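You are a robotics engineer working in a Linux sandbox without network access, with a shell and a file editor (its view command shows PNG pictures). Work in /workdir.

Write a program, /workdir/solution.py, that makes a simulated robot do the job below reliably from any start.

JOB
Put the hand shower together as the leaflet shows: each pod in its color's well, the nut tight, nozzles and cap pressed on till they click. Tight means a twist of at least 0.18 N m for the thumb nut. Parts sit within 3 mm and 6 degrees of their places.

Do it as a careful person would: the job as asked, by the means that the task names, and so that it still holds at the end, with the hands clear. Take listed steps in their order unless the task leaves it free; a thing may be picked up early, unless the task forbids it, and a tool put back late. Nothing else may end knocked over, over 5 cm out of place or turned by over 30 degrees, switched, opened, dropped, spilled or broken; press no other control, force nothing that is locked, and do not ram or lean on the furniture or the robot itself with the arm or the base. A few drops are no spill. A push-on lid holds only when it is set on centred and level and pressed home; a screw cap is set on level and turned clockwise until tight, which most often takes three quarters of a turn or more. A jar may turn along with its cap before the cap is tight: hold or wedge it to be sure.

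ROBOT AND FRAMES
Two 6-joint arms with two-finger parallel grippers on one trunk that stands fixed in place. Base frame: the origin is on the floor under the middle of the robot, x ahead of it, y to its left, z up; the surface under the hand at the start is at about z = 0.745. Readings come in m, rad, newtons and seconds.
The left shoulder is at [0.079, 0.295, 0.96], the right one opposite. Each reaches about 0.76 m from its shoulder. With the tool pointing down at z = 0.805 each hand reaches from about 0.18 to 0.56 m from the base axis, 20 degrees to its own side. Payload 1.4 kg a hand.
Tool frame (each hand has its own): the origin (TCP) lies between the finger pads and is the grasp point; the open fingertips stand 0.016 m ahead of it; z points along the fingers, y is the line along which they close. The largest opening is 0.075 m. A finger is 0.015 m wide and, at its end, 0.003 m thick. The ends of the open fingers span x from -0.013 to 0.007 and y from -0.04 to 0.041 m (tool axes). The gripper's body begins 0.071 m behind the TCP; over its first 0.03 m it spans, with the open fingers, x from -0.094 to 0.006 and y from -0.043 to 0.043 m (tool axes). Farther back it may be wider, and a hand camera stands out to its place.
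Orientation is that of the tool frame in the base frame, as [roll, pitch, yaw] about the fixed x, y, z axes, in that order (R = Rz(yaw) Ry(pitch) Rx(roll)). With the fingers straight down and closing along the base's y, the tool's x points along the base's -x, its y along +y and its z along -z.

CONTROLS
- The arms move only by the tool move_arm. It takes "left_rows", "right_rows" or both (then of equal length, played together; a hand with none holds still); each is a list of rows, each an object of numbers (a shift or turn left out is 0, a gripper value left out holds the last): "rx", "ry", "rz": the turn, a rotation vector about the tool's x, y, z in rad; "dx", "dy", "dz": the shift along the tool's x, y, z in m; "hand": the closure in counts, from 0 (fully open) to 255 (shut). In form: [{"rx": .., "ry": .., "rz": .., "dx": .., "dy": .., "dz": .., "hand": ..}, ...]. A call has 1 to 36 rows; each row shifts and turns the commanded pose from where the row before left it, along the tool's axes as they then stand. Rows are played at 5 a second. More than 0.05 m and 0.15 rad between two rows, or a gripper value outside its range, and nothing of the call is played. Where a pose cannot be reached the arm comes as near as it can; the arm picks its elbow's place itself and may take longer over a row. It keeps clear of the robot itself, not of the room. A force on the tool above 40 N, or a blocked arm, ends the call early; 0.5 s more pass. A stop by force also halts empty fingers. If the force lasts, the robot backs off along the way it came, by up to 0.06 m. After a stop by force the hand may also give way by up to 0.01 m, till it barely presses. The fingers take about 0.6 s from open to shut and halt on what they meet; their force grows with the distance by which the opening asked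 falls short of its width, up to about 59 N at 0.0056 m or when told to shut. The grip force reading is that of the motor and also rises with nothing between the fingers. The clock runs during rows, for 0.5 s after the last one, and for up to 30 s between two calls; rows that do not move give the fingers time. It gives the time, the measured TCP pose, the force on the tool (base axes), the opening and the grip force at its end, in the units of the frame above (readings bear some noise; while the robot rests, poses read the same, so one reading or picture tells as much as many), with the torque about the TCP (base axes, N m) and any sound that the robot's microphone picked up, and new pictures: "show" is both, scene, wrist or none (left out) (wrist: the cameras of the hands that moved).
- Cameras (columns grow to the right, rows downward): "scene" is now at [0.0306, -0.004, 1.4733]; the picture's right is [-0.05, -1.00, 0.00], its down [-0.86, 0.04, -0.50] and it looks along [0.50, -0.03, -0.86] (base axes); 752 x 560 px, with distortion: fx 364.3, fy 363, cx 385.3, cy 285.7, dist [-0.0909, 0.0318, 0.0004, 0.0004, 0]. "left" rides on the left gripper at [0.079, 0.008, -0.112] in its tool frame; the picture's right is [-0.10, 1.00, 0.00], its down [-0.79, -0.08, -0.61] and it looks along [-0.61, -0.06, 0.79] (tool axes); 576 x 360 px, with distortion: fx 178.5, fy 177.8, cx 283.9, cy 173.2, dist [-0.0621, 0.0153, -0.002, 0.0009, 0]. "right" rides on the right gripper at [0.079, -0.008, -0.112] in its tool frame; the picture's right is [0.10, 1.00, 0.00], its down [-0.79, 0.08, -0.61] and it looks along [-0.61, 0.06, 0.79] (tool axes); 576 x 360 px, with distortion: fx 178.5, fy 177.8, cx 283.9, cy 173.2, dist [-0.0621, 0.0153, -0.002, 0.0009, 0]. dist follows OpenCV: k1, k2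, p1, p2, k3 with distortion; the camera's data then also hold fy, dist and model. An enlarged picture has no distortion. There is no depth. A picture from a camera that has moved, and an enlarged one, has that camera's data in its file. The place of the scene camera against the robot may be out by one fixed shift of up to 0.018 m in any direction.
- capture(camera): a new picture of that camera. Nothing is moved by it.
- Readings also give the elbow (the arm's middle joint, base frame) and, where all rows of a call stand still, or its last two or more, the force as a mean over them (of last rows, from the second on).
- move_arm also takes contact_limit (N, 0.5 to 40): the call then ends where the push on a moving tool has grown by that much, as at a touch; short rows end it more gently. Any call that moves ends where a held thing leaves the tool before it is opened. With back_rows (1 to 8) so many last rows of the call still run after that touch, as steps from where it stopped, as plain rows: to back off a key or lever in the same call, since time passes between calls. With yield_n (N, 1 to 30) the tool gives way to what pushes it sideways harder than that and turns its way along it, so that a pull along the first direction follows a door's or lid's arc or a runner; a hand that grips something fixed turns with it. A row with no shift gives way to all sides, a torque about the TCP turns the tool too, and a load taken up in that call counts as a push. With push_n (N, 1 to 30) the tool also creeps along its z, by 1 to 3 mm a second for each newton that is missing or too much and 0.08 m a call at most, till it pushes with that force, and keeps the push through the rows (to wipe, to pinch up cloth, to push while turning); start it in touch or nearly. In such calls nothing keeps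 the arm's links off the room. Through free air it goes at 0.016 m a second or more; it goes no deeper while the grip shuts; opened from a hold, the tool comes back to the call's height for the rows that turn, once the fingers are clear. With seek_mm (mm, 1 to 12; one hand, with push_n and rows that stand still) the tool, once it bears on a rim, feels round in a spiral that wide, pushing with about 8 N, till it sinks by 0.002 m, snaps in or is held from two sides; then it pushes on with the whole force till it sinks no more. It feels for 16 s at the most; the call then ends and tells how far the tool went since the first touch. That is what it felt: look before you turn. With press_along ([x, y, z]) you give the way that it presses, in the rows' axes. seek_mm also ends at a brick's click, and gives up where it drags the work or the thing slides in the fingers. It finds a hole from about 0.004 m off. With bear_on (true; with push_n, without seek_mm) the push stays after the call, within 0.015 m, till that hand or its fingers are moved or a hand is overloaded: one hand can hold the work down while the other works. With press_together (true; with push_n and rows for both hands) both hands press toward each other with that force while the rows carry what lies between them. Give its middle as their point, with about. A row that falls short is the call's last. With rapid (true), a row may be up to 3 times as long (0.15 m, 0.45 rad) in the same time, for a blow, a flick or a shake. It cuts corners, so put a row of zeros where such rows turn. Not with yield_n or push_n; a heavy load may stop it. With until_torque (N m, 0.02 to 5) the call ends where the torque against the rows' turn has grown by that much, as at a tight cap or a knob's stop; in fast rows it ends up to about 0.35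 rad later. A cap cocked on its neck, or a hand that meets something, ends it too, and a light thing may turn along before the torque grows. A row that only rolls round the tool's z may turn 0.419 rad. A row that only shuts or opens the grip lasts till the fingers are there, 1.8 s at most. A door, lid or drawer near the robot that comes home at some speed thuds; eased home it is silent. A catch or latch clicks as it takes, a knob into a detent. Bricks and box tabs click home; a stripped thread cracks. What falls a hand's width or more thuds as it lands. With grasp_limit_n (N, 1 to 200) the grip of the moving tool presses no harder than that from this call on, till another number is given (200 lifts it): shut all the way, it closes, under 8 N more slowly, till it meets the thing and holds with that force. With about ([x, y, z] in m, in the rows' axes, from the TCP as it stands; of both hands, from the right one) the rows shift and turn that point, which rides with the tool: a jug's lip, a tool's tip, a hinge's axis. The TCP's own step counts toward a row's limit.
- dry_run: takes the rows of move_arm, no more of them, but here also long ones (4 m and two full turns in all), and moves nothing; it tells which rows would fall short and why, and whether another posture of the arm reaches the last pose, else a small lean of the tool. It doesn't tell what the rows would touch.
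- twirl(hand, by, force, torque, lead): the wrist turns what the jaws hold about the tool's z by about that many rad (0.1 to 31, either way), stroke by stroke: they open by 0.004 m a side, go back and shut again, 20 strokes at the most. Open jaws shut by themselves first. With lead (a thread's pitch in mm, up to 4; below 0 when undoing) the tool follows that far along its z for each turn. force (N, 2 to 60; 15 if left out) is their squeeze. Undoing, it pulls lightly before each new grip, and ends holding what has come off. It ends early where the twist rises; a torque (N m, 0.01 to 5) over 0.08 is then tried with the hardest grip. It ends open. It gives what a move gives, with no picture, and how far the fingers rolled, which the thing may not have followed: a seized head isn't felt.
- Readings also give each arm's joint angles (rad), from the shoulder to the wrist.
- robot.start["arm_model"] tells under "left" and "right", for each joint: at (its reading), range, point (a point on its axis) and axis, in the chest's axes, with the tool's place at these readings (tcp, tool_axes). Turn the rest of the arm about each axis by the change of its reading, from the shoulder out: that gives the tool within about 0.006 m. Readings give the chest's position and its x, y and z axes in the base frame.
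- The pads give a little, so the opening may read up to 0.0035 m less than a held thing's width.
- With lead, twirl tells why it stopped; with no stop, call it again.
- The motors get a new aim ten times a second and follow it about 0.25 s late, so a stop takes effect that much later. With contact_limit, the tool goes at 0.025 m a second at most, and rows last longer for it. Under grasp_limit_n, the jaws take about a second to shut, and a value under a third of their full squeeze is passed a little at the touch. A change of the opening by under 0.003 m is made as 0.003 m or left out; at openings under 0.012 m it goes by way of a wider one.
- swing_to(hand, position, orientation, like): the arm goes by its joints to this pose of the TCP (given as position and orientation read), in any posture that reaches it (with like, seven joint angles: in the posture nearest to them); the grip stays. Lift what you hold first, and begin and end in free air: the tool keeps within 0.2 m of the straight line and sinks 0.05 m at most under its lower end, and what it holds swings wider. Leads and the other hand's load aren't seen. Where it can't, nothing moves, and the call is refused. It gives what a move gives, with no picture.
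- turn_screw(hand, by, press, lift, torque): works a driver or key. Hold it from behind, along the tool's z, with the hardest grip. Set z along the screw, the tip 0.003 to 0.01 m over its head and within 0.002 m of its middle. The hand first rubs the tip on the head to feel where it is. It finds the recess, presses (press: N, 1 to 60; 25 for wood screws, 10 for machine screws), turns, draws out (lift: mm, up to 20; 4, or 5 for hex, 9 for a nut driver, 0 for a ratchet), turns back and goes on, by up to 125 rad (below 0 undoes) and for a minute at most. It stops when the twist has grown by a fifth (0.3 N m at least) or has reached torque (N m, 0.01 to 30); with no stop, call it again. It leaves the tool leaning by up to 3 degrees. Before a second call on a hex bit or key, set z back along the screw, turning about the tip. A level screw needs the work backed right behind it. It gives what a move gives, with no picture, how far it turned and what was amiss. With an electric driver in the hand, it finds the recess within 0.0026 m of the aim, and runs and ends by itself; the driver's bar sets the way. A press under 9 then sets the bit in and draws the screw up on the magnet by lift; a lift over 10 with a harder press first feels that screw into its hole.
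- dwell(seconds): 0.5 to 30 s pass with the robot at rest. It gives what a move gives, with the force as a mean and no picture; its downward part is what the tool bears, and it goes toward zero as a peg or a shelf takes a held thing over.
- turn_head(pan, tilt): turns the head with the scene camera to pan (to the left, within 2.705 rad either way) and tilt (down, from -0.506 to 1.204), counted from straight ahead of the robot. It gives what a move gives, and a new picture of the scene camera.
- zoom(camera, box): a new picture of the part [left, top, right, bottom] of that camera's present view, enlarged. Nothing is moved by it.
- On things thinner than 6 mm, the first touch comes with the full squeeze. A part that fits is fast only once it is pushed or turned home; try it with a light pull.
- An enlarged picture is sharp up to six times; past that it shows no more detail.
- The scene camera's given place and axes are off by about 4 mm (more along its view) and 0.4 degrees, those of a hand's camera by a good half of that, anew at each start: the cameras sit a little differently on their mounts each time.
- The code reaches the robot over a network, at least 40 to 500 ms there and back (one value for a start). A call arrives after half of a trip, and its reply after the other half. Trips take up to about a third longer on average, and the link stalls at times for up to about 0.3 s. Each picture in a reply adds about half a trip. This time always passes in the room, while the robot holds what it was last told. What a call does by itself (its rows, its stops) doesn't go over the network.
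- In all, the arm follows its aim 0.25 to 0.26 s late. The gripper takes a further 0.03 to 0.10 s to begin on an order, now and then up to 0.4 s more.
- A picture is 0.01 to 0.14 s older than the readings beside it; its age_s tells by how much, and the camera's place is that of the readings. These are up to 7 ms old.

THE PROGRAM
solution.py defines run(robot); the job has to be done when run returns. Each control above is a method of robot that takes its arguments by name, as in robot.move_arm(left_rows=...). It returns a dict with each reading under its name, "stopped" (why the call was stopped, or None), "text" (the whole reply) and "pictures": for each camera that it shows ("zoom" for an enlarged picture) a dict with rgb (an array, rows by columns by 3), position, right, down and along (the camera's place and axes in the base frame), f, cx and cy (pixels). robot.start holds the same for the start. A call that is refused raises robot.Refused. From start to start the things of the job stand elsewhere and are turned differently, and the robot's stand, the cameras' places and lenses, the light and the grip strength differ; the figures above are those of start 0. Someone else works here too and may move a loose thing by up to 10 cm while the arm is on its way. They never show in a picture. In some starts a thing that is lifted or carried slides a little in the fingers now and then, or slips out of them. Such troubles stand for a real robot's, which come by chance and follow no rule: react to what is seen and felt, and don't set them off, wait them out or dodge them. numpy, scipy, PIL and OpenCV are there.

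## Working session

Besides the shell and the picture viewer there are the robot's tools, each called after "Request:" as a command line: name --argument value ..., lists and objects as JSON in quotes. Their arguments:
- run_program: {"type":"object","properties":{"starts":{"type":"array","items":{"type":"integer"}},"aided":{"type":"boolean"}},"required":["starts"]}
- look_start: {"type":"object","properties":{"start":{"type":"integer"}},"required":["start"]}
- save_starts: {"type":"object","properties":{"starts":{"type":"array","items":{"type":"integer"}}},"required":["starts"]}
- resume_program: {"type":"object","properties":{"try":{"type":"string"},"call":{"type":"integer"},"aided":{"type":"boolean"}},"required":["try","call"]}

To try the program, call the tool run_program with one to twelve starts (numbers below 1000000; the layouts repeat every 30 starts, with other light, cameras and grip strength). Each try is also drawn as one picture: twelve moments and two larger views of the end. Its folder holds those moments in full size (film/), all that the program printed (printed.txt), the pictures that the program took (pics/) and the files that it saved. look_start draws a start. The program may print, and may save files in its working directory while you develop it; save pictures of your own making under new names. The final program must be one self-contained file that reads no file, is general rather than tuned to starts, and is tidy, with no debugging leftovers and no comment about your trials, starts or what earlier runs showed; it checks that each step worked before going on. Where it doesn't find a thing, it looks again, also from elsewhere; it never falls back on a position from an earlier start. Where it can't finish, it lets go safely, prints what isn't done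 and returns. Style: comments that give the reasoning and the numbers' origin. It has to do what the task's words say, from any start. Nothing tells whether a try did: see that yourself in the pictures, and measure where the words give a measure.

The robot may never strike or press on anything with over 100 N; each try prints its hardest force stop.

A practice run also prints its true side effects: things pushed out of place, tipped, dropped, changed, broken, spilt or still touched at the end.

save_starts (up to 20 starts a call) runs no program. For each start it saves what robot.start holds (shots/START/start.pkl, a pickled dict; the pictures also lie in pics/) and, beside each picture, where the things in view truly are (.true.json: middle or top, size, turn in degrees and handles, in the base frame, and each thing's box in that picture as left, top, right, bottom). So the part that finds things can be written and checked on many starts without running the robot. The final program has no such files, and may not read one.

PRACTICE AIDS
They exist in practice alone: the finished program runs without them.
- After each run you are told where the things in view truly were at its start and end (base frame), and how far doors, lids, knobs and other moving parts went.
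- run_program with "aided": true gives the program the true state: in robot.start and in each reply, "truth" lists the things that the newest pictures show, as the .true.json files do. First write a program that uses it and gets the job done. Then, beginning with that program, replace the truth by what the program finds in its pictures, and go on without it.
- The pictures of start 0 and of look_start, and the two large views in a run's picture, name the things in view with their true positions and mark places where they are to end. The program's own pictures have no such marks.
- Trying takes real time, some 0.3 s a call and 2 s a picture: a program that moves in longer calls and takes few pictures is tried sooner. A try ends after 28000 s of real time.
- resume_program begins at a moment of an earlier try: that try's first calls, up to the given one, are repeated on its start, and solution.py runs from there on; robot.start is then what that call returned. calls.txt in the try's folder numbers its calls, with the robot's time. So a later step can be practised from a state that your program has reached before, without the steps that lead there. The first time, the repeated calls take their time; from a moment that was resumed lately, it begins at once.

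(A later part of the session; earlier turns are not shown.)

```bash
cd /workdir; grep -v "measure\|shut" runs/018_start35/log.txt | cut -c1-220 | head -150
```

```text
  5   249  open tcp[365.9  51.0  89.0] F[-0.6 -1.4 -0.5] Mz 0.03 w 39.6 nut [367.0  49.3]  body [382.0 -35.0] z0 -84; plate [374.0  39.0] z36 -175; b nut [374.0  39.0] z72 59;
  7   258    roll -100/-100 lag [-1.2 18.5 16.9 21.7  5.1 13.4] tcp[371.1  45.6  88.5] F[3.2 2.4 6.0] Mz 0.06 w 26.2 
 11   268  open tcp[364.1  51.9  90.4] F[-0.8 -1.1 -0.2] Mz -0.02 w 39.2 nut [366.8  49.2]  body [381.0 -35.0] z0 -84; plate [374.0  39.0] z36 -175; b nut [374.0  39.0] z71 -141;
 14   280    roll -100/-100 lag [ 0.2 15.2 24.5 14.2  0.8  7.5] tcp[371.9  44.7  89.6] F[3.9 2.6 7.0] Mz 0.05 w 26.6 
 18   290  open tcp[364.4  51.4  90.0] F[ 0.4 -0.6 -0.5] Mz 0.03 w 38.7 nut [366.6  49.6]  body [381.0 -35.0] z0 -84; plate [374.0  39.0] z36 -175; b nut [374.0  39.0] z71 18;
 20   300    roll -100/-100 lag [-0.3 11.1 30.6  9.6  1.8 14.5] tcp[371.6  45.2  89.0] F[3.5 2.7 5.8] Mz 0.09 w 26.8 
 24   310  open tcp[361.6  49.4  88.4] F[-1.3 -2.1 -0.3] Mz 0.04 w 38.7 nut [366.4  49.4]  body [381.0 -35.0] z0 -84; plate [374.0  39.0] z36 -175; b nut [374.0  39.0] z70 178;
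 27   323    roll -100/-100 lag [-0.4 15.7 22.3 16.1  1.1  8.0] tcp[371.2  45.0  88.6] F[2.9 2.5 6.4] Mz 0.05 w 26.2 
 31   333  open tcp[363.0  49.8  86.7] F[ 0.4 -0.6 -0.3] Mz 0.02 w 39.2 nut [367.3  48.6]  body [381.0 -35.0] z0 -84; plate [373.0  39.0] z36 -175; b nut [373.0  39.0] z70 -22;
 33   342    roll -100/-100 lag [-0.3 13.9 26.3 10.9  1.8 11.1] tcp[372.0  43.8  86.1] F[4.4 2.8 6.5] Mz 0.01 w 26.6 
 37   353  open tcp[365.0  50.2  89.6] F[0.5 0.1 0.2] Mz 0.05 w 39.6 nut [366.6  48.8]  body [381.0 -36.0] z0 -84; plate [373.0  39.0] z36 -175; b nut [373.0  39.0] z69 136;
 40   365    roll -100/-100 lag [ 0.1 18.4 17.5 19.9  6.7  9.3] tcp[370.8  44.9  88.9] F[3.0 3.3 5.7] Mz 0.10 w 26.8 
 44   375  open tcp[363.0  49.8  88.3] F[-1.2 -3.2 -0.1] Mz 0.00 w 38.9 nut [366.4  49.4]  body [381.0 -35.0] z0 -84; plate [373.0  39.0] z36 -175; b nut [373.0  39.0] z69 -64;
 46   384    roll -100/-100 lag [ 0.4 13.3 27.5 13.3  2.6 15.2] tcp[371.4  44.4  87.8] F[2.8 1.5 6.6] Mz 0.07 w 26.4 
 50   394  open tcp[363.6  48.5  86.8] F[-0.2 -0.9 -0.6] Mz -0.01 w 39.4 nut [366.5  48.9]  body [381.0 -36.0] z0 -84; plate [373.0  39.0] z36 -175; b nut [373.0  39.0] z68 97;
 53   407    roll -100/-100 lag [ 0.1 15.2 24.2 14.1  7.8 13.3] tcp[370.4  44.7  86.7] F[3.8 3.4 6.6] Mz 0.07 w 26.4 
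 57   417  open tcp[364.2  49.2  87.2] F[-1.1 -0.7 -0.1] Mz 0.01 w 39.6 nut [365.9  48.8]  body [381.0 -36.0] z0 -84; plate [373.0  39.0] z36 -175; b nut [373.0  38.0] z67 -105;
 59   428    roll -100/-100 lag [ 0.5 13.2 26.7 11.3  6.5 15.2] tcp[370.4  44.7  86.6] F[1.7 1.8 3.9] Mz 0.02 w 26.8 
 63   438  open tcp[364.2  50.4  86.3] F[-0.6 -0.5  0.8] Mz 0.01 w 38.9 nut [365.9  48.7]  body [381.0 -36.0] z0 -84; plate [373.0  39.0] z36 -175; b nut [373.0  38.0] z67 55;
 65   442    roll 88/89 lag [  2.7  57.5   0.4  21.5 -33.2  21.3] tcp[363.7  47.5  83.4] F[-1.9 -3.5  7.0] Mz 0.06 w 26.4 
 66   444    roll 76/77 lag [ -2.3  60.3  -6.2  21.5 -18.5  28.1] tcp[365.2  47.1  83.5] F[-1.0 -2.1  5.5] Mz 0.09 w 26.4 
 67   446    roll 64/65 lag [ -2.5  56.9  -2.3  12.4 -36.3  26.1] tcp[365.2  47.4  83.0] F[-2.0 -3.0  6.4] Mz 0.04 w 26.4 
 68   448    roll 52/53 lag [ -1.9  54.2   1.7   5.3 -32.1  21.5] tcp[365.7  47.5  82.8] F[-1.8 -2.8  5.1] Mz 0.02 w 26.4 
 69   450    roll 40/41 lag [ -1.8  57.4  -3.6   6.9 -26.6  21.2] tcp[366.1  47.9  82.9] F[-2.4 -3.6  5.7] Mz 0.03 w 26.4 
 70   451    roll 28/29 lag [ -1.5  60.3  -8.8   9.9 -21.8  22.2] tcp[366.9  48.1  82.9] F[-1.7 -2.8  5.2] Mz 0.06 w 26.4 
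 71   453    roll 16/17 lag [ -2.6  62.4 -12.7  11.3 -18.6  25.8] tcp[367.3  48.1  82.9] F[-2.4 -3.3  6.0] Mz 0.07 w 26.4 
 72   455    roll 4/5 lag [ -1.2  57.3  -3.3   5.5 -13.6  21.9] tcp[368.4  48.0  82.8] F[-0.9 -1.9  6.3] Mz 0.07 w 26.4 
 73   457    roll -8/-7 lag [ -1.6  10.4  21.7 -16.7 -12.8  19.8] tcp[369.5  48.0  84.3] F[3.4 3.6 5.8] Mz 0.05 w 26.4 
 74   459    roll -20/-19 lag [-1.9 14.7 14.5 -9.0 -9.4 21.3] tcp[369.9  47.6  84.3] F[1.1 1.8 4.0] Mz 0.08 w 26.4 
 75   461    roll -32/-31 lag [ -2.5  10.7  24.0 -13.2  -7.8  18.5] tcp[370.4  47.4  84.6] F[4.5 3.3 6.2] Mz 0.06 w 26.4 
 76   462    roll -44/-43 lag [-2.3 16.6 14.4 -2.6 -4.8 20.0] tcp[370.5  46.6  84.7] F[1.6 0.9 4.2] Mz 0.07 w 26.4 
 77   464    roll -56/-55 lag [-2.2 14.3 20.1 -2.8 -3.1 16.8] tcp[370.8  46.2  84.9] F[5.1 3.0 6.5] Mz 0.05 w 26.4 
 78   466    roll -68/-67 lag [-2.0  8.5 32.4 -7.6 -0.4 19.9] tcp[371.0  45.9  85.2] F[2.9 1.3 6.3] Mz 0.05 w 26.4 
 79   468    roll -80/-79 lag [-0.6 13.4 24.8  4.6  3.1 19.7] tcp[371.0  45.3  85.5] F[3.7 3.1 5.2] Mz 0.05 w 26.4 
 80   470    roll -92/-91 lag [-0.6 12.2 27.9  7.2  3.0 17.2] tcp[370.8  44.9  85.6] F[3.1 2.2 5.7] Mz 0.04 w 26.4 
 81   472    roll -100/-100 lag [ 3.5 13.2 26.7 11.7  2.3 12.9] tcp[369.3  45.8  85.7] F[4.8 3.1 5.8] Mz 0.06 w 26.4 
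 85   481  open tcp[363.8  49.7  87.4] F[-0.4 -0.1  0.0] Mz 0.01 w 39.4 nut [365.6  48.9]  body [380.0 -36.0] z0 -84; plate [373.0  39.0] z36 -175; b nut [373.0  38.0] z66 -143;
 87   486    roll 89/89 lag [  5.5  59.3  -0.7  21.8 -32.5  21.6] tcp[362.6  47.8  84.8] F[-0.7 -2.5  6.5] Mz 0.05 w 26.4 
 88   488    roll 77/77 lag [ -0.6  61.9  -9.0  22.7 -17.2  31.3] tcp[365.0  46.4  84.4] F[ 0.4 -0.8  5.3] Mz 0.05 w 26.4 
 89   489    roll 65/65 lag [ -1.2  59.3  -6.5  16.6 -35.2  24.9] tcp[365.0  47.0  83.9] F[-1.4 -2.9  5.8] Mz 0.04 w 26.4 
 90   491    roll 53/53 lag [ -1.1  53.9   2.1   4.9 -32.5  21.8] tcp[365.5  47.1  83.7] F[-2.8 -2.7  4.6] Mz 0.06 w 26.4 
 91   493    roll 41/41 lag [ -2.4  52.4   4.1   0.4 -29.6  22.7] tcp[365.8  47.6  83.6] F[-2.4 -3.6  4.7] Mz 0.05 w 26.4 
 92   495    roll 29/29 lag [ -1.5  56.9  -2.5   3.8 -24.0  24.2] tcp[366.6  47.6  83.9] F[-1.2 -1.0  6.5] Mz -0.01 w 26.4 
 93   497    roll 17/17 lag [ -1.1  58.5  -5.5   3.7 -18.4  23.3] tcp[366.9  47.3  83.9] F[-2.0 -3.8  5.5] Mz 0.08 w 26.4 
 94   499    roll 5/5 lag [ -1.8  55.3   0.5   1.5 -15.0  24.4] tcp[367.8  47.7  83.8] F[-0.6 -0.4  7.0] Mz 0.07 w 26.4 
 95   500    roll -7/-7 lag [ -1.9  12.7  16.5 -13.8 -12.0  22.5] tcp[368.6  47.7  85.0] F[3.7 3.9 6.2] Mz 0.05 w 26.4 
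 96   502    roll -19/-19 lag [-1.9 17.2  9.4 -6.5 -9.7 19.8] tcp[369.1  47.2  85.1] F[3.2 3.1 5.2] Mz 0.00 w 26.4 
 97   504    roll -31/-31 lag [ -1.9  13.7  18.1 -10.1  -6.2  18.1] tcp[369.6  47.0  85.5] F[4.6 4.1 7.2] Mz 0.04 w 26.4 
 98   506    roll -43/-43 lag [-2.7 11.8 23.0 -9.1 -4.4 25.1] tcp[370.0  46.6  85.6] F[4.0 3.6 6.4] Mz 0.10 w 26.4 
 99   508    roll -55/-54 lag [-3.2 13.4 22.8 -3.9 -1.7 32.3] tcp[370.0  46.2  86.1] F[4.4 3.7 5.8] Mz 0.15 w 26.4 
100   510    roll -67/-66 lag [-2.4  9.9 30.6 -3.1  1.3 42.4] tcp[370.4  45.7  86.3] F[5.2 3.4 4.2] Mz 0.32 w 26.4 
101   510       body [380.0 -36.0] z0 -84; plate [372.0  38.0] z36 -175; b nut [373.0  38.0] z66 50;
102   512    roll -79/-77 lag [ 0.5 11.0 29.4  2.9  1.5 54.3] tcp[370.8  43.8  86.3] F[5.3 3.3 5.1] Mz 0.42 w 26.4 
103   512       body [378.0 -38.0] z0 -87; plate [373.0  37.0] z36 -177; b nut [373.0  37.0] z66 39;
104   514    roll -91/-89 lag [-0.1  6.8 38.6 -0.5  1.8 57.8] tcp[370.0  43.7  86.6] F[4.5 1.7 5.4] Mz 0.44 w 26.4 
105   514       body [366.0 -38.0] z0 -95; plate [373.0  36.0] z36 174; b nut [373.0  36.0] z66 27;
106   517    roll -100/-97 lag [ 6.2 10.4 33.4  4.8  0.8 62.3] tcp[368.3  43.3  86.8] F[4.0 1.9 5.6] Mz 0.46 w 26.4 
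107   517       body [357.0 -38.0] z0 -102; plate [372.0  35.0] z36 167; b nut [372.0  35.0] z66 19;
111   527  open tcp[362.6  48.5  86.1] F[-1.0 -1.0 -0.2] Mz 0.03 w 39.6 nut [365.3  45.5]  body [356.0 -38.0] z0 -102; plate [372.0  35.0] z36 167; b nut [372.0  35.0] z66 18;
113   531    roll 89/90 lag [ -1.3  59.9  -5.1  21.8 -34.4  45.8] tcp[363.2  44.0  83.2] F[-1.5 -3.5  5.7] Mz 0.34 w 26.4 
114   531       body [356.0 -37.0] z0 -103; plate [372.0  35.0] z36 167; b nut [372.0  35.0] z66 18;
115   534    roll 77/79 lag [ -4.6  56.3  -2.8  12.4 -19.9  58.9] tcp[364.1  44.0  82.7] F[-2.1 -3.3  5.6] Mz 0.46 w 26.4 
116   534       body [350.0 -36.0] z0 -107; plate [372.0  35.0] z36 162; b nut [372.0  35.0] z66 12;
117   536    roll 65/68 lag [ -7.2  61.1 -13.6  12.5 -37.8  68.0] tcp[363.2  44.1  82.3] F[-1.9 -3.2  5.3] Mz 0.42 w 26.4 
118   536       body [337.0 -32.0] z0 -117; plate [371.0  35.0] z36 152; b nut [371.0  35.0] z66 1;
121   539       body [337.0 -31.0] z0 -117; plate [371.0  35.0] z36 152; b nut [371.0  35.0] z66 1;
```

```bash
cd /workdir; wc -l parts/*.py dev/*.py; cat parts/10_base.py parts/20_shapes.py
```

```text
   84 parts/10_base.py
  221 parts/20_shapes.py
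  170 parts/30_vision.py
  176 parts/40_arm.py
  180 parts/50_hand.py
   39 parts/60_table.py
  128 parts/70_plan.py
  288 parts/80_job.py
    6 dev/an1.py
   12 dev/an2.py
   19 dev/an3.py
   17 dev/an4.py
   50 dev/exp1.py
   15 dev/exp2.py
   24 dev/exp3.py
   26 dev/exp4.py
   44 dev/exp5.py
   62 dev/exp6.py
   15 dev/g_body.py
   49 dev/geo2.py
   18 dev/offplan.py
   12 dev/show.py
  124 dev/trace.py
 1779 total
"""Assemble the hand shower with two soft, sticky arms."""
import itertools
from dataclasses import dataclass

import cv2
import numpy as np
from scipy.spatial import ConvexHull
from scipy.spatial.transform import Rotation

MM = 1e-3
DEG = np.pi / 180
UP = np.array([0.0, 0.0, 1.0])
TABLE = 0.745                         # height of the table top, from the task
DOWN = np.diag([-1.0, 1.0, -1.0])     # tool axes with the fingers straight down


class Trouble(Exception):
    """A step did not work; it may be tried again after a fresh look."""


class Hopeless(Exception):
    """The job cannot be finished."""


# ---------------------------------------------------------------- rigid motions

def turn(vector):
    return Rotation.from_rotvec(vector).as_matrix()


def turn_vector(matrix):
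    return Rotation.from_matrix(matrix).as_rotvec()


def frame(place=(0, 0, 0), axes=np.eye(3)):
    pose = np.eye(4)
    pose[:3, :3], pose[:3, 3] = axes, place
    return pose


def inverse(pose):
    return frame(-pose[:3, :3].T @ pose[:3, 3], pose[:3, :3].T)


def apply(pose, points):
    return np.asarray(points) @ pose[:3, :3].T + pose[:3, 3]


def shifted(poses, shift):
    poses = np.array(poses)
    poses[..., :3, 3] += shift
    return poses


def nudged(pose, x):
    """A pose shifted by x[:3] and turned about its origin by x[3:], both in its parent's axes."""
    return frame(pose[:3, 3] + x[:3], turn(x[3:]) @ pose[:3, :3])


def standing(xy, yaw=0.0, height=0.0):
    """Pose of an upright thing whose foot is `height` above the table."""
    return frame((xy[0], xy[1], TABLE + height), turn(UP * yaw))


def ray(angle):
    return np.array([np.cos(angle), np.sin(angle)])


def bearing(vector):
    return float(np.arctan2(vector[1], vector[0]))


def wrap(angle, period=2 * np.pi):
    return (angle + period / 2) % period - period / 2


def lean(pose):
    """Angle between a pose's z axis and the vertical."""
    return float(np.arccos(np.clip(pose[2, 2], -1, 1)))


def norm(vector):
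    return float(np.linalg.norm(vector))


# ---------------------------------------------------------------- the parts' shapes

class Shape:
    """Edges that a camera can see on a thing, and the solids that hide edges.

    Given in mm, z up from the thing's foot. tubes: (x, y, inner r, outer r, z0, z1);
    circles: (x, y, r, z); lines: two ends; rods, whose outlines are edges: two ends (x, y, z, r).
    """

    def __init__(self, tubes=(), circles=(), rods=(), lines=()):
        self.tubes = np.array(tubes, float).reshape(-1, 6)
        self.circles = np.array(circles, float).reshape(-1, 4)
        self.rods = np.array(rods, float).reshape(-1, 2, 4)
        self.lines = np.array(lines, float).reshape(-1, 2, 3)

    def __add__(self, other):
        return Shape(*(np.concatenate([getattr(self, field), getattr(other, field)])
                       for field in ('tubes', 'circles', 'rods', 'lines')))

    def moved(self, x, y, z):
        return Shape(self.tubes + (x, y, 0, 0, z, z), self.circles + (x, y, 0, z),
                     self.rods + (x, y, z, 0), self.lines + (x, y, z))

    def skin(self):
        """Points (m) round the tubes' rims."""
        return np.array([(*((x, y) + outer * ray(angle)), z) for x, y, _, outer, *ends in self.tubes
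                         for angle in np.linspace(0, 2 * np.pi, 4 + int(outer / 3), endpoint=False)
                         for z in ends]) * MM

    def edges(self, eye):
        """Points (m) and directions along the edges that are in sight from `eye`."""
        points, directions = [], []
        for x, y, radius, z in self.circles:
            count = int(np.clip(6 * radius, 10, 170))
            round_ = ray(np.arange(count) * 2 * np.pi / count).T
            points.append(np.c_[(x, y) + radius * round_, np.full(count, z)])
            directions.append(np.c_[-round_[:, 1], round_[:, 0], np.zeros(count)])
        lines = list(self.lines)
        for rod in self.rods:
            ends, radii = rod[:, :3], rod[:, 3:]
            axis = (ends[1] - ends[0]) / norm(ends[1] - ends[0])
            side = np.cross(axis, eye / MM - ends[0])
            if norm(side) > 1.2 * radii.max():
                forward = radii.mean() / norm(side)
                side /= norm(side)
                for aside in np.sqrt(1 - forward ** 2) * np.array([1, -1]):
                    lines.append(ends + radii * (forward * np.cross(side, axis) + aside * side))
        for start, end in lines:
            count = max(2, int(norm(end - start) / 1.6))
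            points.append(start + (np.arange(count)[:, None] + 0.5) / count * (end - start))
            directions.append(np.tile((end - start) / norm(end - start), (count, 1)))
        points, directions = np.vstack(points) * MM, np.vstack(directions)
        seen = ~self.hides(eye, points)
        return points[seen], directions[seen]

    def hides(self, eye, points, grow=-0.2):
        """Which points lie behind a solid; it is shrunk a little so as not to hide its own edges."""
        points, sight = points / MM, (eye - points) / MM
        rise = np.where(np.abs(sight[:, 2]) < 1e-6, 1e-6, sight[:, 2])
        flat = sight[:, :2]
        hidden = np.zeros(len(points), bool)
        for x, y, inner, outer, z0, z1 in self.tubes:
            ends = (np.array([[z0 - grow], [z1 + grow]]) - points[:, 2]) / rise
            enter, leave = np.maximum(ends.min(0), 0), np.minimum(ends.max(0), 1)
            offset = points[:, :2] - (x, y)
            nearest = -(offset * flat).sum(1) / ((flat * flat).sum(1) + 1e-9)
            along = np.array([np.clip(nearest, enter, np.maximum(enter, leave)), enter, leave])
            radius = np.linalg.norm(offset + along[..., None] * flat, axis=2)
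            hidden |= (leave > enter) & (radius[0] < outer + grow) & (radius.max(0) > inner - grow)
        return hidden


def wall(radius, z0, z1):
    return [((0, 0, z0, radius), (0, 0, z1, radius))]


def square(half, z):
    corners = [(half, half, z), (-half, half, z), (-half, -half, z), (half, -half, z)]
    return [(corners[i - 1], corners[i]) for i in range(4)]


# Sizes in mm, measured by fitting these shapes to enlarged pictures of the parts.
# The body's x axis runs along its handle.
FLOOR, WELL_TOP, RIM, POST_TOP, ROD_TOP = 6.0, 12.5, 22.0, 64.0, 76.0
WELLS = [28 * ray(angle * DEG) for angle in (90, 210, 330)]
HOLES = [35 * ray(angle * DEG) for angle in (0, 90, 180, 270)]

BODY = Shape(
    tubes=[(0, 0, 50.3, 54.75, 0, RIM), (0, 0, 0, 54.75, 0, FLOOR), (0, 0, 0, 4.2, 0, POST_TOP),
           (0, 0, 0, 3, 0, ROD_TOP - 1)] + [(x, y, 14.7, 17.1, FLOOR, WELL_TOP) for x, y in WELLS]
    + [(x, 0, 0, 9.5, 0, 22) for x in range(65, 200, 16)],
    circles=[(0, 0, 54.75, RIM), (0, 0, 51, RIM), (0, 0, 50, FLOOR), (0, 0, 54.75, 3.4),
             (0, 0, 2, ROD_TOP)]
    + [(x, y, r, z) for x, y in WELLS
       for r, z in ((17.1, WELL_TOP), (15.55, WELL_TOP), (17.1, FLOOR), (14.4, FLOOR))],
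    rods=wall(3, POST_TOP, ROD_TOP - 2) + [((95, 0, 10.5, 11.5), (185, 0, 10.5, 11.5))],
    lines=square(4, POST_TOP)
    + [((x, y, FLOOR), (x, y, POST_TOP)) for x in (-4, 4) for y in (-4, 4)])
POD = Shape(tubes=[(0, 0, 0, 14, 0, 26)], circles=[(0, 0, 14, 26), (0, 0, 14, 0)],
            rods=wall(14, 0, 26))
RING = Shape(tubes=[(0, 0, 45.5, 55, 5, 19), (0, 0, 45.5, 49.5, 0, 19)],
             circles=[(0, 0, 55, 19), (0, 0, 45.5, 19), (0, 0, 55, 5), (0, 0, 45.5, 0)],
             rods=wall(55, 5, 19))
SPREADER = Shape(tubes=[(0, 0, 6.2, 44.5, 0, 3), (0, 0, 6.2, 9.6, 0, 17)],
                 circles=[(0, 0, 44.5, 3), (0, 0, 9.6, 17), (0, 0, 6.2, 17), (0, 0, 9.6, 3)],
                 rods=wall(9.6, 3, 17))
ROTOR = Shape(tubes=[(0, 0, 10.4, 23.6, 0, 13)],
              circles=[(0, 0, 23.6, 13), (0, 0, 13.6, 13), (0, 0, 10.4, 13), (0, 0, 23.6, 0),
                       (0, 0, 10.4, 0)],
              rods=wall(23.6, 0, 13))
FACE = Shape(tubes=[(0, 0, 0, 55, 0, 17), (0, 0, 0, 54, 0, 18), (0, 0, 0, 13, 0, 29.5)],
             circles=[(0, 0, 54, 18), (0, 0, 55, 0), (0, 0, 13, 29.5), (0, 0, 13, 18)]
             + [(x, y, 9, 18) for x, y in HOLES],
             rods=wall(55, 0, 17), lines=square(4.25, 29.5))
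NUT = Shape(tubes=[(0, 0, 0, 13.3, 0, 12), (0, 0, 0, 8, 0, 18)],
            circles=[(0, 0, 13.3, 12), (0, 0, 13.3, 0), (0, 0, 8, 18), (0, 0, 8, 12),
                     (0, 0, 3.3, 18)],
            rods=wall(13.3, 0, 12))
NOZZLE = Shape(tubes=[(0, 0, 0, 11, 6, 15), (0, 0, 0, 8, 0, 16)],
               circles=[(0, 0, 11, 15), (0, 0, 11, 6)], rods=wall(11, 6, 15))
CAP = Shape(tubes=[(0, 0, 0, 12.5, 0, 11.5)], circles=[(0, 0, 12.5, 11.5), (0, 0, 12.5, 0)],
            rods=wall(12.5, 0, 11.5))


@dataclass(frozen=True)
class Kind:
    """What is known of a sort of part; lengths in mm."""
    name: str
    shape: Shape
    radius: float        # of its footprint
    height: float
    width: float         # between the pads
    tip: float           # height of the fingertips above its foot when it is gripped
    seat: float = 0.0    # height of its foot above the table once it is fitted
    entries: tuple = ()  # heights above the seat at which it passes into something narrow
    offset: float = 0.0  # from its axis to where it is gripped


SHOWER = Kind('body', BODY, 55, ROD_TOP, 8, 30)
PODS = [Kind(colour + ' pod', POD, 14, 26, 28, 13, FLOOR, (WELL_TOP - FLOOR,))
        for colour in ('white', 'black', 'orange')]
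SPACER = Kind('spacer ring', RING, 55, 19, 9.5, 8, RIM - 5, (5,), 50.25)
PLATE = Kind('spreader plate', SPREADER, 44.5, 17, 19.2, 7, 32, (POST_TOP - 32,))
WHEEL = Kind('rotor', ROTOR, 23.6, 13, 47.2, 4.5, 35, (14,))
FRONT = Kind('face plate', FACE, 55, 29.5, 26, 21.5, 36, (26, 14))
THUMB = Kind('thumb nut', NUT, 13.6, 18, 26.6, 3.5, 65.5, (10.5,))
SPRAY = Kind('nozzle', NOZZLE, 11, 17, 22, 9, 48, (6,))
COVER = Kind('cap', CAP, 12.5, 15, 25, 4, 77.5, (6,))


class Part:
    """A loose part, or the body: where it stands and, once fitted, where in the body."""

    def __init__(self, kind, xy, yaw=0.0):
        self.kind, self.xy, self.yaw = kind, np.array(xy, float), yaw
        self.shape = kind.shape
        self.slot = None
        self.doubt = 9 * MM    # of its place: the scene camera's error, from the task

    @property
    def pose(self):
        return standing(self.xy, self.yaw)


class Fingers:
    """The two fingers at a given opening, in the tool frame (mm).

    Each is a triangular plate, 3 mm thick at its tip. The outline was triangulated from the
    hand camera at several openings. Rows: z, x of the edge toward the camera, x of the far
    edge, thickness.
    """
    SECTIONS = np.array([(15.5, 6.5, 5, 2.5), (12, 6.8, -2.5, 3), (-14, 8.3, -28, 7),
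                         (-45, 10, -58, 17), (-66, 11, -94, 25)])

    def __init__(self, opening):
        self.half = opening / MM / 2

    def corners(self, side, sections=SECTIONS):
        return np.array([(x, side * (self.half + y), z) for z, near, far, thick in sections
                         for x in (near, far) for y in (0, thick)]) * MM

    def pieces(self):
        """Corner points of convex pieces; the last is the gripper's body (from the task)."""
        body = np.array(list(itertools.product((-94, 10), (-62, 62), (-66, -100)))) * MM
        return [self.corners(side, self.SECTIONS[rows]) for side in (1, -1)
                for rows in (slice(0, 3), slice(2, 5))] + [body]

    def hides(self, eye, points):
        hidden = np.zeros(len(points), bool)
        for piece in self.pieces():
            planes = ConvexHull(piece).equations
            outside = points @ planes[:, :3].T + planes[:, 3]
            rate = (eye - points) @ planes[:, :3].T
            crossing = -outside / np.where(np.abs(rate) < 1e-9, 1e-9, rate)
            enter = np.where(rate < 0, crossing, 0).max(1).clip(0)
            hidden |= enter < np.where(rate >= 0, crossing, 1).min(1).clip(max=1)
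        return hidden

    def outline(self):
        """The edges by which the open fingers stand out against the table."""
        lines = []
        for side in (1, -1):
            outer = [(near, side * (self.half + thick), z) for z, near, _, thick in self.SECTIONS]
            inner = [(far, side * self.half, z) for z, _, far, _ in self.SECTIONS]
            end = (outer[0][0], side * (self.half + 0.4), outer[0][2])
            lines += [(outer[0], outer[2]), (outer[2], outer[3]), (outer[0], end), (end, inner[1]),
                      (inner[1], inner[2])]
        return Shape(lines=lines)

    def skin(self, camera):
        """Points over the hand's underside, the camera's housing included, for clearances."""
        z = np.r_[15.5, 12, np.arange(6, -67, -8)]
        near, far, thick = (np.interp(-z, -self.SECTIONS[:, 0], self.SECTIONS[:, i])
                            for i in (1, 2, 3))
        points = [np.c_[near + share * (far - near), side * (self.half + out * thick), z]
                  for side in (1, -1) for share in (0, 0.33, 0.67, 1) for out in (0, 1)]
        points.append([(x, y, -68) for x in np.linspace(-94, 6, 6) for y in np.linspace(-43, 43, 5)])
        housing = np.array(list(itertools.product((-13, 0, 13), (-13, 0, 13), (-26, 0)))) * MM
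        return np.vstack([np.vstack(points) * MM, apply(camera, housing)])
```

```bash
cd /workdir; cat parts/30_vision.py parts/40_arm.py
```

```text
# ---------------------------------------------------------------- fitting shapes to pictures

@dataclass
class Match:
    """Result of a fit: the unknowns, their covariance, and the share of edges that were found."""
    x: np.ndarray
    cov: np.ndarray
    quality: float
    count: int


class Lens:
    """A camera's place (as given) and its projection."""

    def __init__(self, data):
        axes = np.c_[data['right'], data['down'], data['along']]
        self.pose = frame(data['position'], Rotation.from_matrix(axes).as_matrix())
        self.focal = np.array([data['f'], data.get('fy', data['f'])])
        self.centre = np.array([data['cx'], data['cy']])
        self.bend = np.array(data.get('dist', np.zeros(5)))[:2]
        self.size = np.array(data['rgb'].shape[1::-1])

    def project(self, points):
        """Pixels of points given in the camera's frame."""
        flat = points[..., :2] / np.maximum(points[..., 2:], 0.01)
        spread = np.minimum((flat * flat).sum(-1, keepdims=True), 4)
        return self.centre + flat * self.focal * (1 + spread * (self.bend[0] + self.bend[1] * spread))

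    def inside(self, pixels, border=3):
        return ((pixels > border) & (pixels < self.size - 1 - border)).all(-1)

    def box(self, points):
        """Zoom box round points (camera frame): the picture's shape, six times at the most."""
        pixels = self.project(points)
        low, high = pixels.min(0), pixels.max(0)
        size = self.size * np.clip(((high - low) / self.size).max(), 1 / 6, 0.98)
        corner = np.clip((low + high - size) / 2, 0, self.size - size)
        return [float(value) for value in (*corner, *(corner + size))]


class Picture(Lens):
    """A picture with its edge maps."""

    def __init__(self, data):
        super().__init__(data)
        self.rgb = np.asarray(data['rgb'], np.float32)
        smooth = cv2.GaussianBlur(self.rgb, (0, 0), 1.0)
        self.slopes = [cv2.Sobel(smooth, cv2.CV_32F, 1 - axis, axis, scale=1 / 8) for axis in (0, 1)]
        xx, yy, xy = ((self.slopes[a] * self.slopes[b]).sum(2) for a, b in ((0, 0), (1, 1), (0, 1)))
        # Most pixels show flat surfaces, so the typical slope measures the grain.
        self.faint = max(1.5, 2.2 * float(np.sqrt(np.percentile(xx + yy, 40))))
        # Edge direction as a doubled angle; its length saturates at 1 for clear edges.
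        self.grain = np.dstack([xx - yy, 2 * xy]) / (xx + yy + (1.5 * self.faint) ** 2)[..., None]

    @staticmethod
    def sample(image, pixels):
        pixels = pixels.astype(np.float32).reshape(len(pixels), -1, 2)
        return cv2.remap(image, pixels[..., 0], pixels[..., 1], cv2.INTER_LINEAR,
                         borderMode=cv2.BORDER_REPLICATE)

    def trace(self, pose, points, directions):
        """Pixels of edge points and the edges' normals in the picture."""
        pixels = self.project(apply(pose, points))
        tangent = self.project(apply(pose, points + 0.1 * MM * directions)) - pixels
        tangent /= np.linalg.norm(tangent, axis=1, keepdims=True) + 1e-12
        return pixels, np.c_[tangent[:, 1], -tangent[:, 0]]

    def shifts(self, pixels, normals, reach, grain, count):
        """The shifts of up to `reach` pixels under which most edges line up, with their scores."""
        doubled = np.c_[normals[:, 0] ** 2 - normals[:, 1] ** 2, 2 * normals[:, 0] * normals[:, 1]]
        cells = np.round(pixels).astype(int)
        low, high = cells.min(0), cells.max(0) + 1
        template = np.zeros((high[1] - low[1], high[0] - low[0], 2), np.float32)
        np.add.at(template, (cells[:, 1] - low[1], cells[:, 0] - low[0]), doubled / len(cells))
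        padded = np.pad(grain, ((reach, reach), (reach, reach), (0, 0)))
        window = padded[low[1]:high[1] + 2 * reach, low[0]:high[0] + 2 * reach]
        score = cv2.GaussianBlur(cv2.matchTemplate(window, template, cv2.TM_CCORR), (0, 0), 1.0)
        rows, columns = np.nonzero(score >= cv2.dilate(score, np.ones((7, 7))))
        best = np.argsort(-score[rows, columns])[:count]
        return [(score[rows[i], columns[i]], np.array([columns[i], rows[i]]) - reach) for i in best]

    def nearest_edges(self, pixels, normals, reach):
        """Offset along each normal to the likeliest edge within `reach`, and its clearness (0..1)."""
        steps = np.arange(-reach - 0.5, reach + 0.6, 0.5)
        line = pixels[:, None] + steps[:, None] * normals[:, None]
        across, down = (self.sample(slope, line) for slope in self.slopes)
        nx, ny = normals[:, 0, None, None], normals[:, 1, None, None]
        slope = np.linalg.norm(across * nx + down * ny, axis=2)
        askew = np.linalg.norm(across * ny - down * nx, axis=2)
        clear = slope ** 2 / (slope ** 2 + 3 * askew ** 2 + self.faint ** 2)
        peak = (slope[:, 1:-1] >= slope[:, :-2]) & (slope[:, 1:-1] > slope[:, 2:])
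        merit = peak * (clear * slope ** 0.25 * np.exp(-(steps / reach) ** 2))[:, 1:-1]
        row, best = np.arange(len(pixels)), merit.argmax(1) + 1
        before, top, after = slope[row, best - 1], slope[row, best], slope[row, best + 1]
        between = 0.25 * (before - after) / np.minimum(before - 2 * top + after, -1e-6)
        return steps[best] + between.clip(-0.5, 0.5), clear[row, best] * (merit.max(1) > 0)

    def fit(self, shape, pose_of, cov, hidden=None, blind=None, starts=3):
        """Fit a shape to the picture.

        pose_of(x) is the shape's pose in the camera's frame for the unknowns x, which are
        expected near 0 with covariance `cov`. hidden(pose, points) tells which edge points other
        things cover; `blind` marks pixels whose edges belong to other things.
        """
        prior = np.linalg.inv(cov)
        sigma = np.sqrt(np.diag(cov))
        blind = np.zeros(self.size[::-1], np.float32) if blind is None else blind

        def edges(x, border=3):
            pose = pose_of(x)
            points, directions = shape.edges(inverse(pose)[:3, 3])
            pixels, normals = self.trace(pose, points, directions)
            keep = self.inside(pixels, border)
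            if hidden is not None:
                keep &= ~hidden(pose, points)
            return points[keep], pixels[keep], normals[keep]

        def motion(x, points):
            """How the pixels move with each unknown: points x 2 x unknowns."""
            here = self.project(apply(pose_of(x), points))
            return np.dstack([self.project(apply(pose_of(x + step), points)) - here
                              for step in np.diag(sigma * 0.01)]) / (sigma * 0.01)

        def refine(x):
            for reach in (5, 3.5, 2.5, 2):
                points, pixels, normals = edges(x)
                if len(points) < 12:
                    return Match(x, cov, 0.0, 0)
                offset, clear = self.nearest_edges(pixels, normals, reach)
                usable = self.sample(blind, pixels + offset[:, None] * normals)[:, 0] < 0.5
                rates = np.einsum('pk,pku->pu', normals, motion(x, points))
                step = np.zeros(len(x))
                for _ in range(4):
                    miss = offset - rates @ step
                    # Neighbouring edge points err alike, so each counts as if good to 1.3 px only.
                    weight = usable * clear / (1 + (miss / (0.35 * reach)) ** 2) ** 2 / 1.3 ** 2
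                    normal = prior + (rates.T * weight) @ rates
                    step = np.linalg.solve(normal, (rates.T * weight) @ offset - prior @ x)
                x = x + step
            found = (usable * clear * np.exp(-(miss / 1.2) ** 2)).sum()
            return Match(x, np.linalg.inv(normal), found / max(usable.sum(), 12), int(usable.sum()))

        zero = np.zeros(len(cov))
        points, pixels, normals = edges(zero)
        if len(points) < 12:
            return Match(zero, cov, 0.0, 0)
        # Coarse search: over shifts in the picture, at several distances from the camera.
        middle = points.mean(0, keepdims=True)
        moves = motion(zero, middle)[0]
        depth = np.array([norm(apply(pose_of(step), middle)) - norm(apply(pose_of(zero), middle))
                          for step in np.diag(sigma * 0.01)]) / (sigma * 0.01)
        view = np.vstack([moves, depth])
        spread = view @ cov @ view.T
        gain = cov @ view.T @ np.linalg.inv(spread)
        reach = int(np.clip(3.5 * np.sqrt(np.linalg.eigvalsh(spread[:2, :2]).max()), 4, 130))
        depth_step = 3.0 * norm(apply(pose_of(zero), middle)) / np.ptp(pixels, axis=0).max() * 1.5
        layers = int(min(3, round(2.5 * np.sqrt(spread[2, 2]) / depth_step)))
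        grain = self.grain * (1 - blind[..., None])
        guesses = []
        for distance in depth_step * np.arange(-layers, layers + 1):
            _, pixels, normals = edges(gain @ (0, 0, distance))
            if len(pixels) >= 12:
                for score, shift in self.shifts(pixels, normals, reach, grain, starts):
                    guess = gain @ (*shift, distance)
                    guesses.append((score - 0.004 * guess @ prior @ guess, guess))
        guesses.sort(key=lambda item: -item[0])
        matches = [refine(guess) for _, guess in guesses[:starts]]
        return max(matches, key=lambda match: match.quality - 0.003 * match.x @ prior @ match.x)



# ---------------------------------------------------------------- the arms

class Chain:
    """Kinematics of one arm, for many poses at once."""
    JOINTS = [0, 1, 3, 4, 5, 6]   # the third of the seven readings is no joint

    def __init__(self, start, side):
        model = start['arm_model'][side]
        chest = frame(start['chest position'], np.transpose(start['chest axes']))
        self.at, self.limits, point, axis = (np.array(model[key], float)[self.JOINTS]
                                             for key in ('at', 'range', 'point', 'axis'))
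        self.point = apply(chest, point)
        self.axis = axis @ chest[:3, :3].T / np.linalg.norm(axis, axis=1, keepdims=True)
        axes = Rotation.from_matrix(np.transpose(model['tool_axes'])).as_matrix()
        self.tool = chest @ frame(model['tcp'], axes)
        self.hub = self.point[0, :2]

    def forward(self, q):
        """Tool poses (n x 4 x 4) and Jacobians (n x 6 x 6) for joint angles (n x 6)."""
        q = np.atleast_2d(q)
        steps = np.tile(np.eye(4), (len(q), 6, 1, 1))
        turns = turn(((q - self.at)[..., None] * self.axis).reshape(-1, 3)).reshape(-1, 6, 3, 3)
        steps[..., :3, :3] = turns
        steps[..., :3, 3] = self.point - np.einsum('njab,jb->nja', turns, self.point)
        for joint in range(1, 6):
            steps[:, joint] = steps[:, joint - 1] @ steps[:, joint]
        axes = np.einsum('njab,jb->nja', steps[..., :3, :3], self.axis)
        points = np.einsum('njab,jb->nja', steps[..., :3, :3], self.point) + steps[..., :3, 3]
        poses = steps[:, 5] @ self.tool
        moves = np.cross(axes, poses[:, None, :3, 3] - points)
        return poses, np.concatenate([moves, axes], 2).transpose(0, 2, 1)

    def solve(self, poses):
        """Joint angles for poses, and how far (rad) each stays from a limit; -1 if out of reach."""
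        poses = np.reshape(poses, (-1, 4, 4))
        # Begin from the start's posture, elbow up and hand down, swung round toward the pose.
        q = np.tile(self.at, (len(poses), 1))
        out = poses[:, :2, 3] - self.hub
        swing = np.arctan2(out[:, 1], out[:, 0]) - bearing(self.point[3, :2] - self.hub)
        q[:, 0] += wrap(swing) * self.axis[0, 2]
        q[:, 5] = 0
        for _ in range(25):
            now, jacobians = self.forward(q)
            miss = np.c_[poses[:, :3, 3] - now[:, :3, 3],
                         turn_vector(poses[:, :3, :3] @ now[:, :3, :3].transpose(0, 2, 1))]
            if np.abs(miss).max() < 1e-6:
                break
            across = jacobians.transpose(0, 2, 1)
            step = np.linalg.solve(across @ jacobians + 1e-5 * np.eye(6), across @ miss[..., None])
            step = step[..., 0] / np.maximum(1, np.abs(step).max(1) / 0.5)
            q = np.clip(q + step, *self.limits.T)
        room = np.minimum(q - self.limits[:, 0], self.limits[:, 1] - q).min(1)
        return q, np.where(np.abs(miss).max(1) < 1e-4, room, -1.0)


class Arm:
    """Moves one arm exactly, in spite of its soft joints and their friction.

    A joint rests until its aim is more than its `play` ahead of it, and then trails by that much.
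    So every path is sent with each joint's play added in the direction in which it has to turn.
    """
    # Aim minus reading (rad) while a joint turns forward and backward; medians of many moves.
    PLAY = np.array([(5, 22, 8, 13, 11, 12), (-3, -28, -16, -10, -11, -11)]) * 1e-3
    STIFFNESS = np.array([80, 80, 80, 10, 10, 10.0])     # N m / rad; measured by pressing
    SLUGGISH = np.array([0, 0, 0, 0.45, 0.45, 0.45])     # rows by which the soft joints trail the rest

    def __init__(self, robot, side):
        self.robot, self.side = robot, side
        self.chain = Chain(robot.start, side)
        self.read(robot.start)
        self.aim = self.q.copy()
        self.aim_known = True

    def read(self, reply):
        self.reply = reply
        self.width = reply[self.side + '_width']
        self.force = np.array(reply[self.side + '_force'])
        self.pose = frame(reply[self.side + '_position'],
                          Rotation.from_euler('xyz', reply[self.side + '_orientation']).as_matrix())
        # The pose reads finer than the joint angles do, so it corrects them.
        q = np.array(reply[self.side + '_joint angles'])[Chain.JOINTS]
        (model,), (self.jacobian,) = self.chain.forward(q)
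        miss = np.r_[self.pose[:3, 3] - model[:3, 3],
                     turn_vector(self.pose[:3, :3] @ model[:3, :3].T) / 2]
        self.q = q + np.linalg.lstsq(self.jacobian, miss, rcond=1e-3)[0]

    def rates(self, point):
        """How a point that rides with the tool (tool frame) moves with each joint."""
        lever = self.pose[:3, :3] @ point
        return self.jacobian[:3] + np.cross(self.jacobian[3:].T, lever).T

    def send(self, aims, rest=0, hand=None, **options):
        """Play joint aims as rows, one each, and then `rest` rows that stand still."""
        poses = self.chain.forward(np.vstack([self.aim, aims]))[0]
        rows = []
        for before, after in zip(poses, poses[1:]):
            step = inverse(before) @ after
            shift, spin = step[:3, 3], turn_vector(step[:3, :3])
            pieces = int(max(norm(shift) / 0.049, norm(spin) / 0.148)) + 1
            for piece in range(pieces):
                along = turn(-spin * piece / pieces) @ shift / pieces
                rows.append(dict(zip(('dx', 'dy', 'dz', 'rx', 'ry', 'rz'),
                                     map(float, (*along, *spin / pieces)))))
        rows += [{} for _ in range(rest)]
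        if hand is not None:
            rows[0]['hand'] = hand
        self.aim = np.atleast_2d(aims)[-1].copy()
        for first in range(0, len(rows), 36):
            self.read(self.robot.move_arm(**{self.side + '_rows': rows[first:first + 36]}, **options))
            if self.reply['stopped']:
                self.aim, self.aim_known = self.q.copy(), False
                break

    def leads(self, path):
        """The aims that make the joints follow a path."""
        aims, at, lead = [], self.q, self.aim - self.q
        for q in path:
            turning = np.abs(q - at) > 1e-3
            lead = np.where(turning, np.where(q > at, *self.PLAY), lead)
            at = np.where(turning, q, at)
            aims.append(at + lead)
        speed = np.gradient([self.q, *path, path[-1]], axis=0)[1:-1]
        speed[-1] = 0
        return aims + speed * self.SLUGGISH

    def follow(self, path, settle=True, **options):
        """Follow a path of joint angles.

        Settling aims at the middle of each joint's play in the end, so that none creeps on.
        """
        aims = self.leads(path)
        tail = [aims[-1], aims[-1], path[-1] + self.PLAY.mean(0)] if settle else []
        self.send([*aims, *tail], **options)

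    def between(self, start, end, pace=1.0):
        """A path straight through the joints' space that starts and ends softly.

        At pace 1 its fastest row is as long as a row may be.
        """
        first, last = self.chain.forward([start, end])[0]
        length = max(norm(last[:3, 3] - first[:3, 3]) / 0.045,
                     norm(turn_vector(last[:3, :3] @ first[:3, :3].T)) / 0.14)
        count = int(np.pi / 2 * length / pace) + 1
        share = (1 - np.cos(np.arange(1, count + 1) * np.pi / count)) / 2
        return start + share[:, None] * (end - start)

    def reach(self, poses):
        q, room = self.chain.solve(poses)
        if room.min() < 0:
            raise Trouble(f'the {self.side} arm cannot reach that far')
        return q

    def straight(self, goals, step):
        """A path along straight lines from pose to pose, in rows of about `step`."""
        poses = []
        for start, end in zip([self.pose, *goals], goals):
            shift = end[:3, 3] - start[:3, 3]
            spin = turn_vector(end[:3, :3] @ start[:3, :3].T)
            count = int(max(norm(shift) / step, norm(spin) / 0.1)) + 1
            poses += [nudged(start, np.r_[shift, spin] * row / count) for row in range(1, count + 1)]
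        return self.reach(poses)

    def relax(self, **options):
        """Aim at where the joints are, so that the hand pushes on nothing."""
        self.send([self.q + self.PLAY.mean(0)], **options)

    def anchor(self):
        """After a stop the robot's aim is no longer known; a swing on the spot sets it anew."""
        angles = Rotation.from_matrix(self.pose[:3, :3]).as_euler('xyz')
        aim = self.q
        self.read(self.robot.swing_to(hand=self.side, position=self.pose[:3, 3].tolist(),
                                      orientation=angles.tolist(),
                                      like=self.reply[self.side + '_joint angles']))
        self.aim, self.aim_known = aim, True
```

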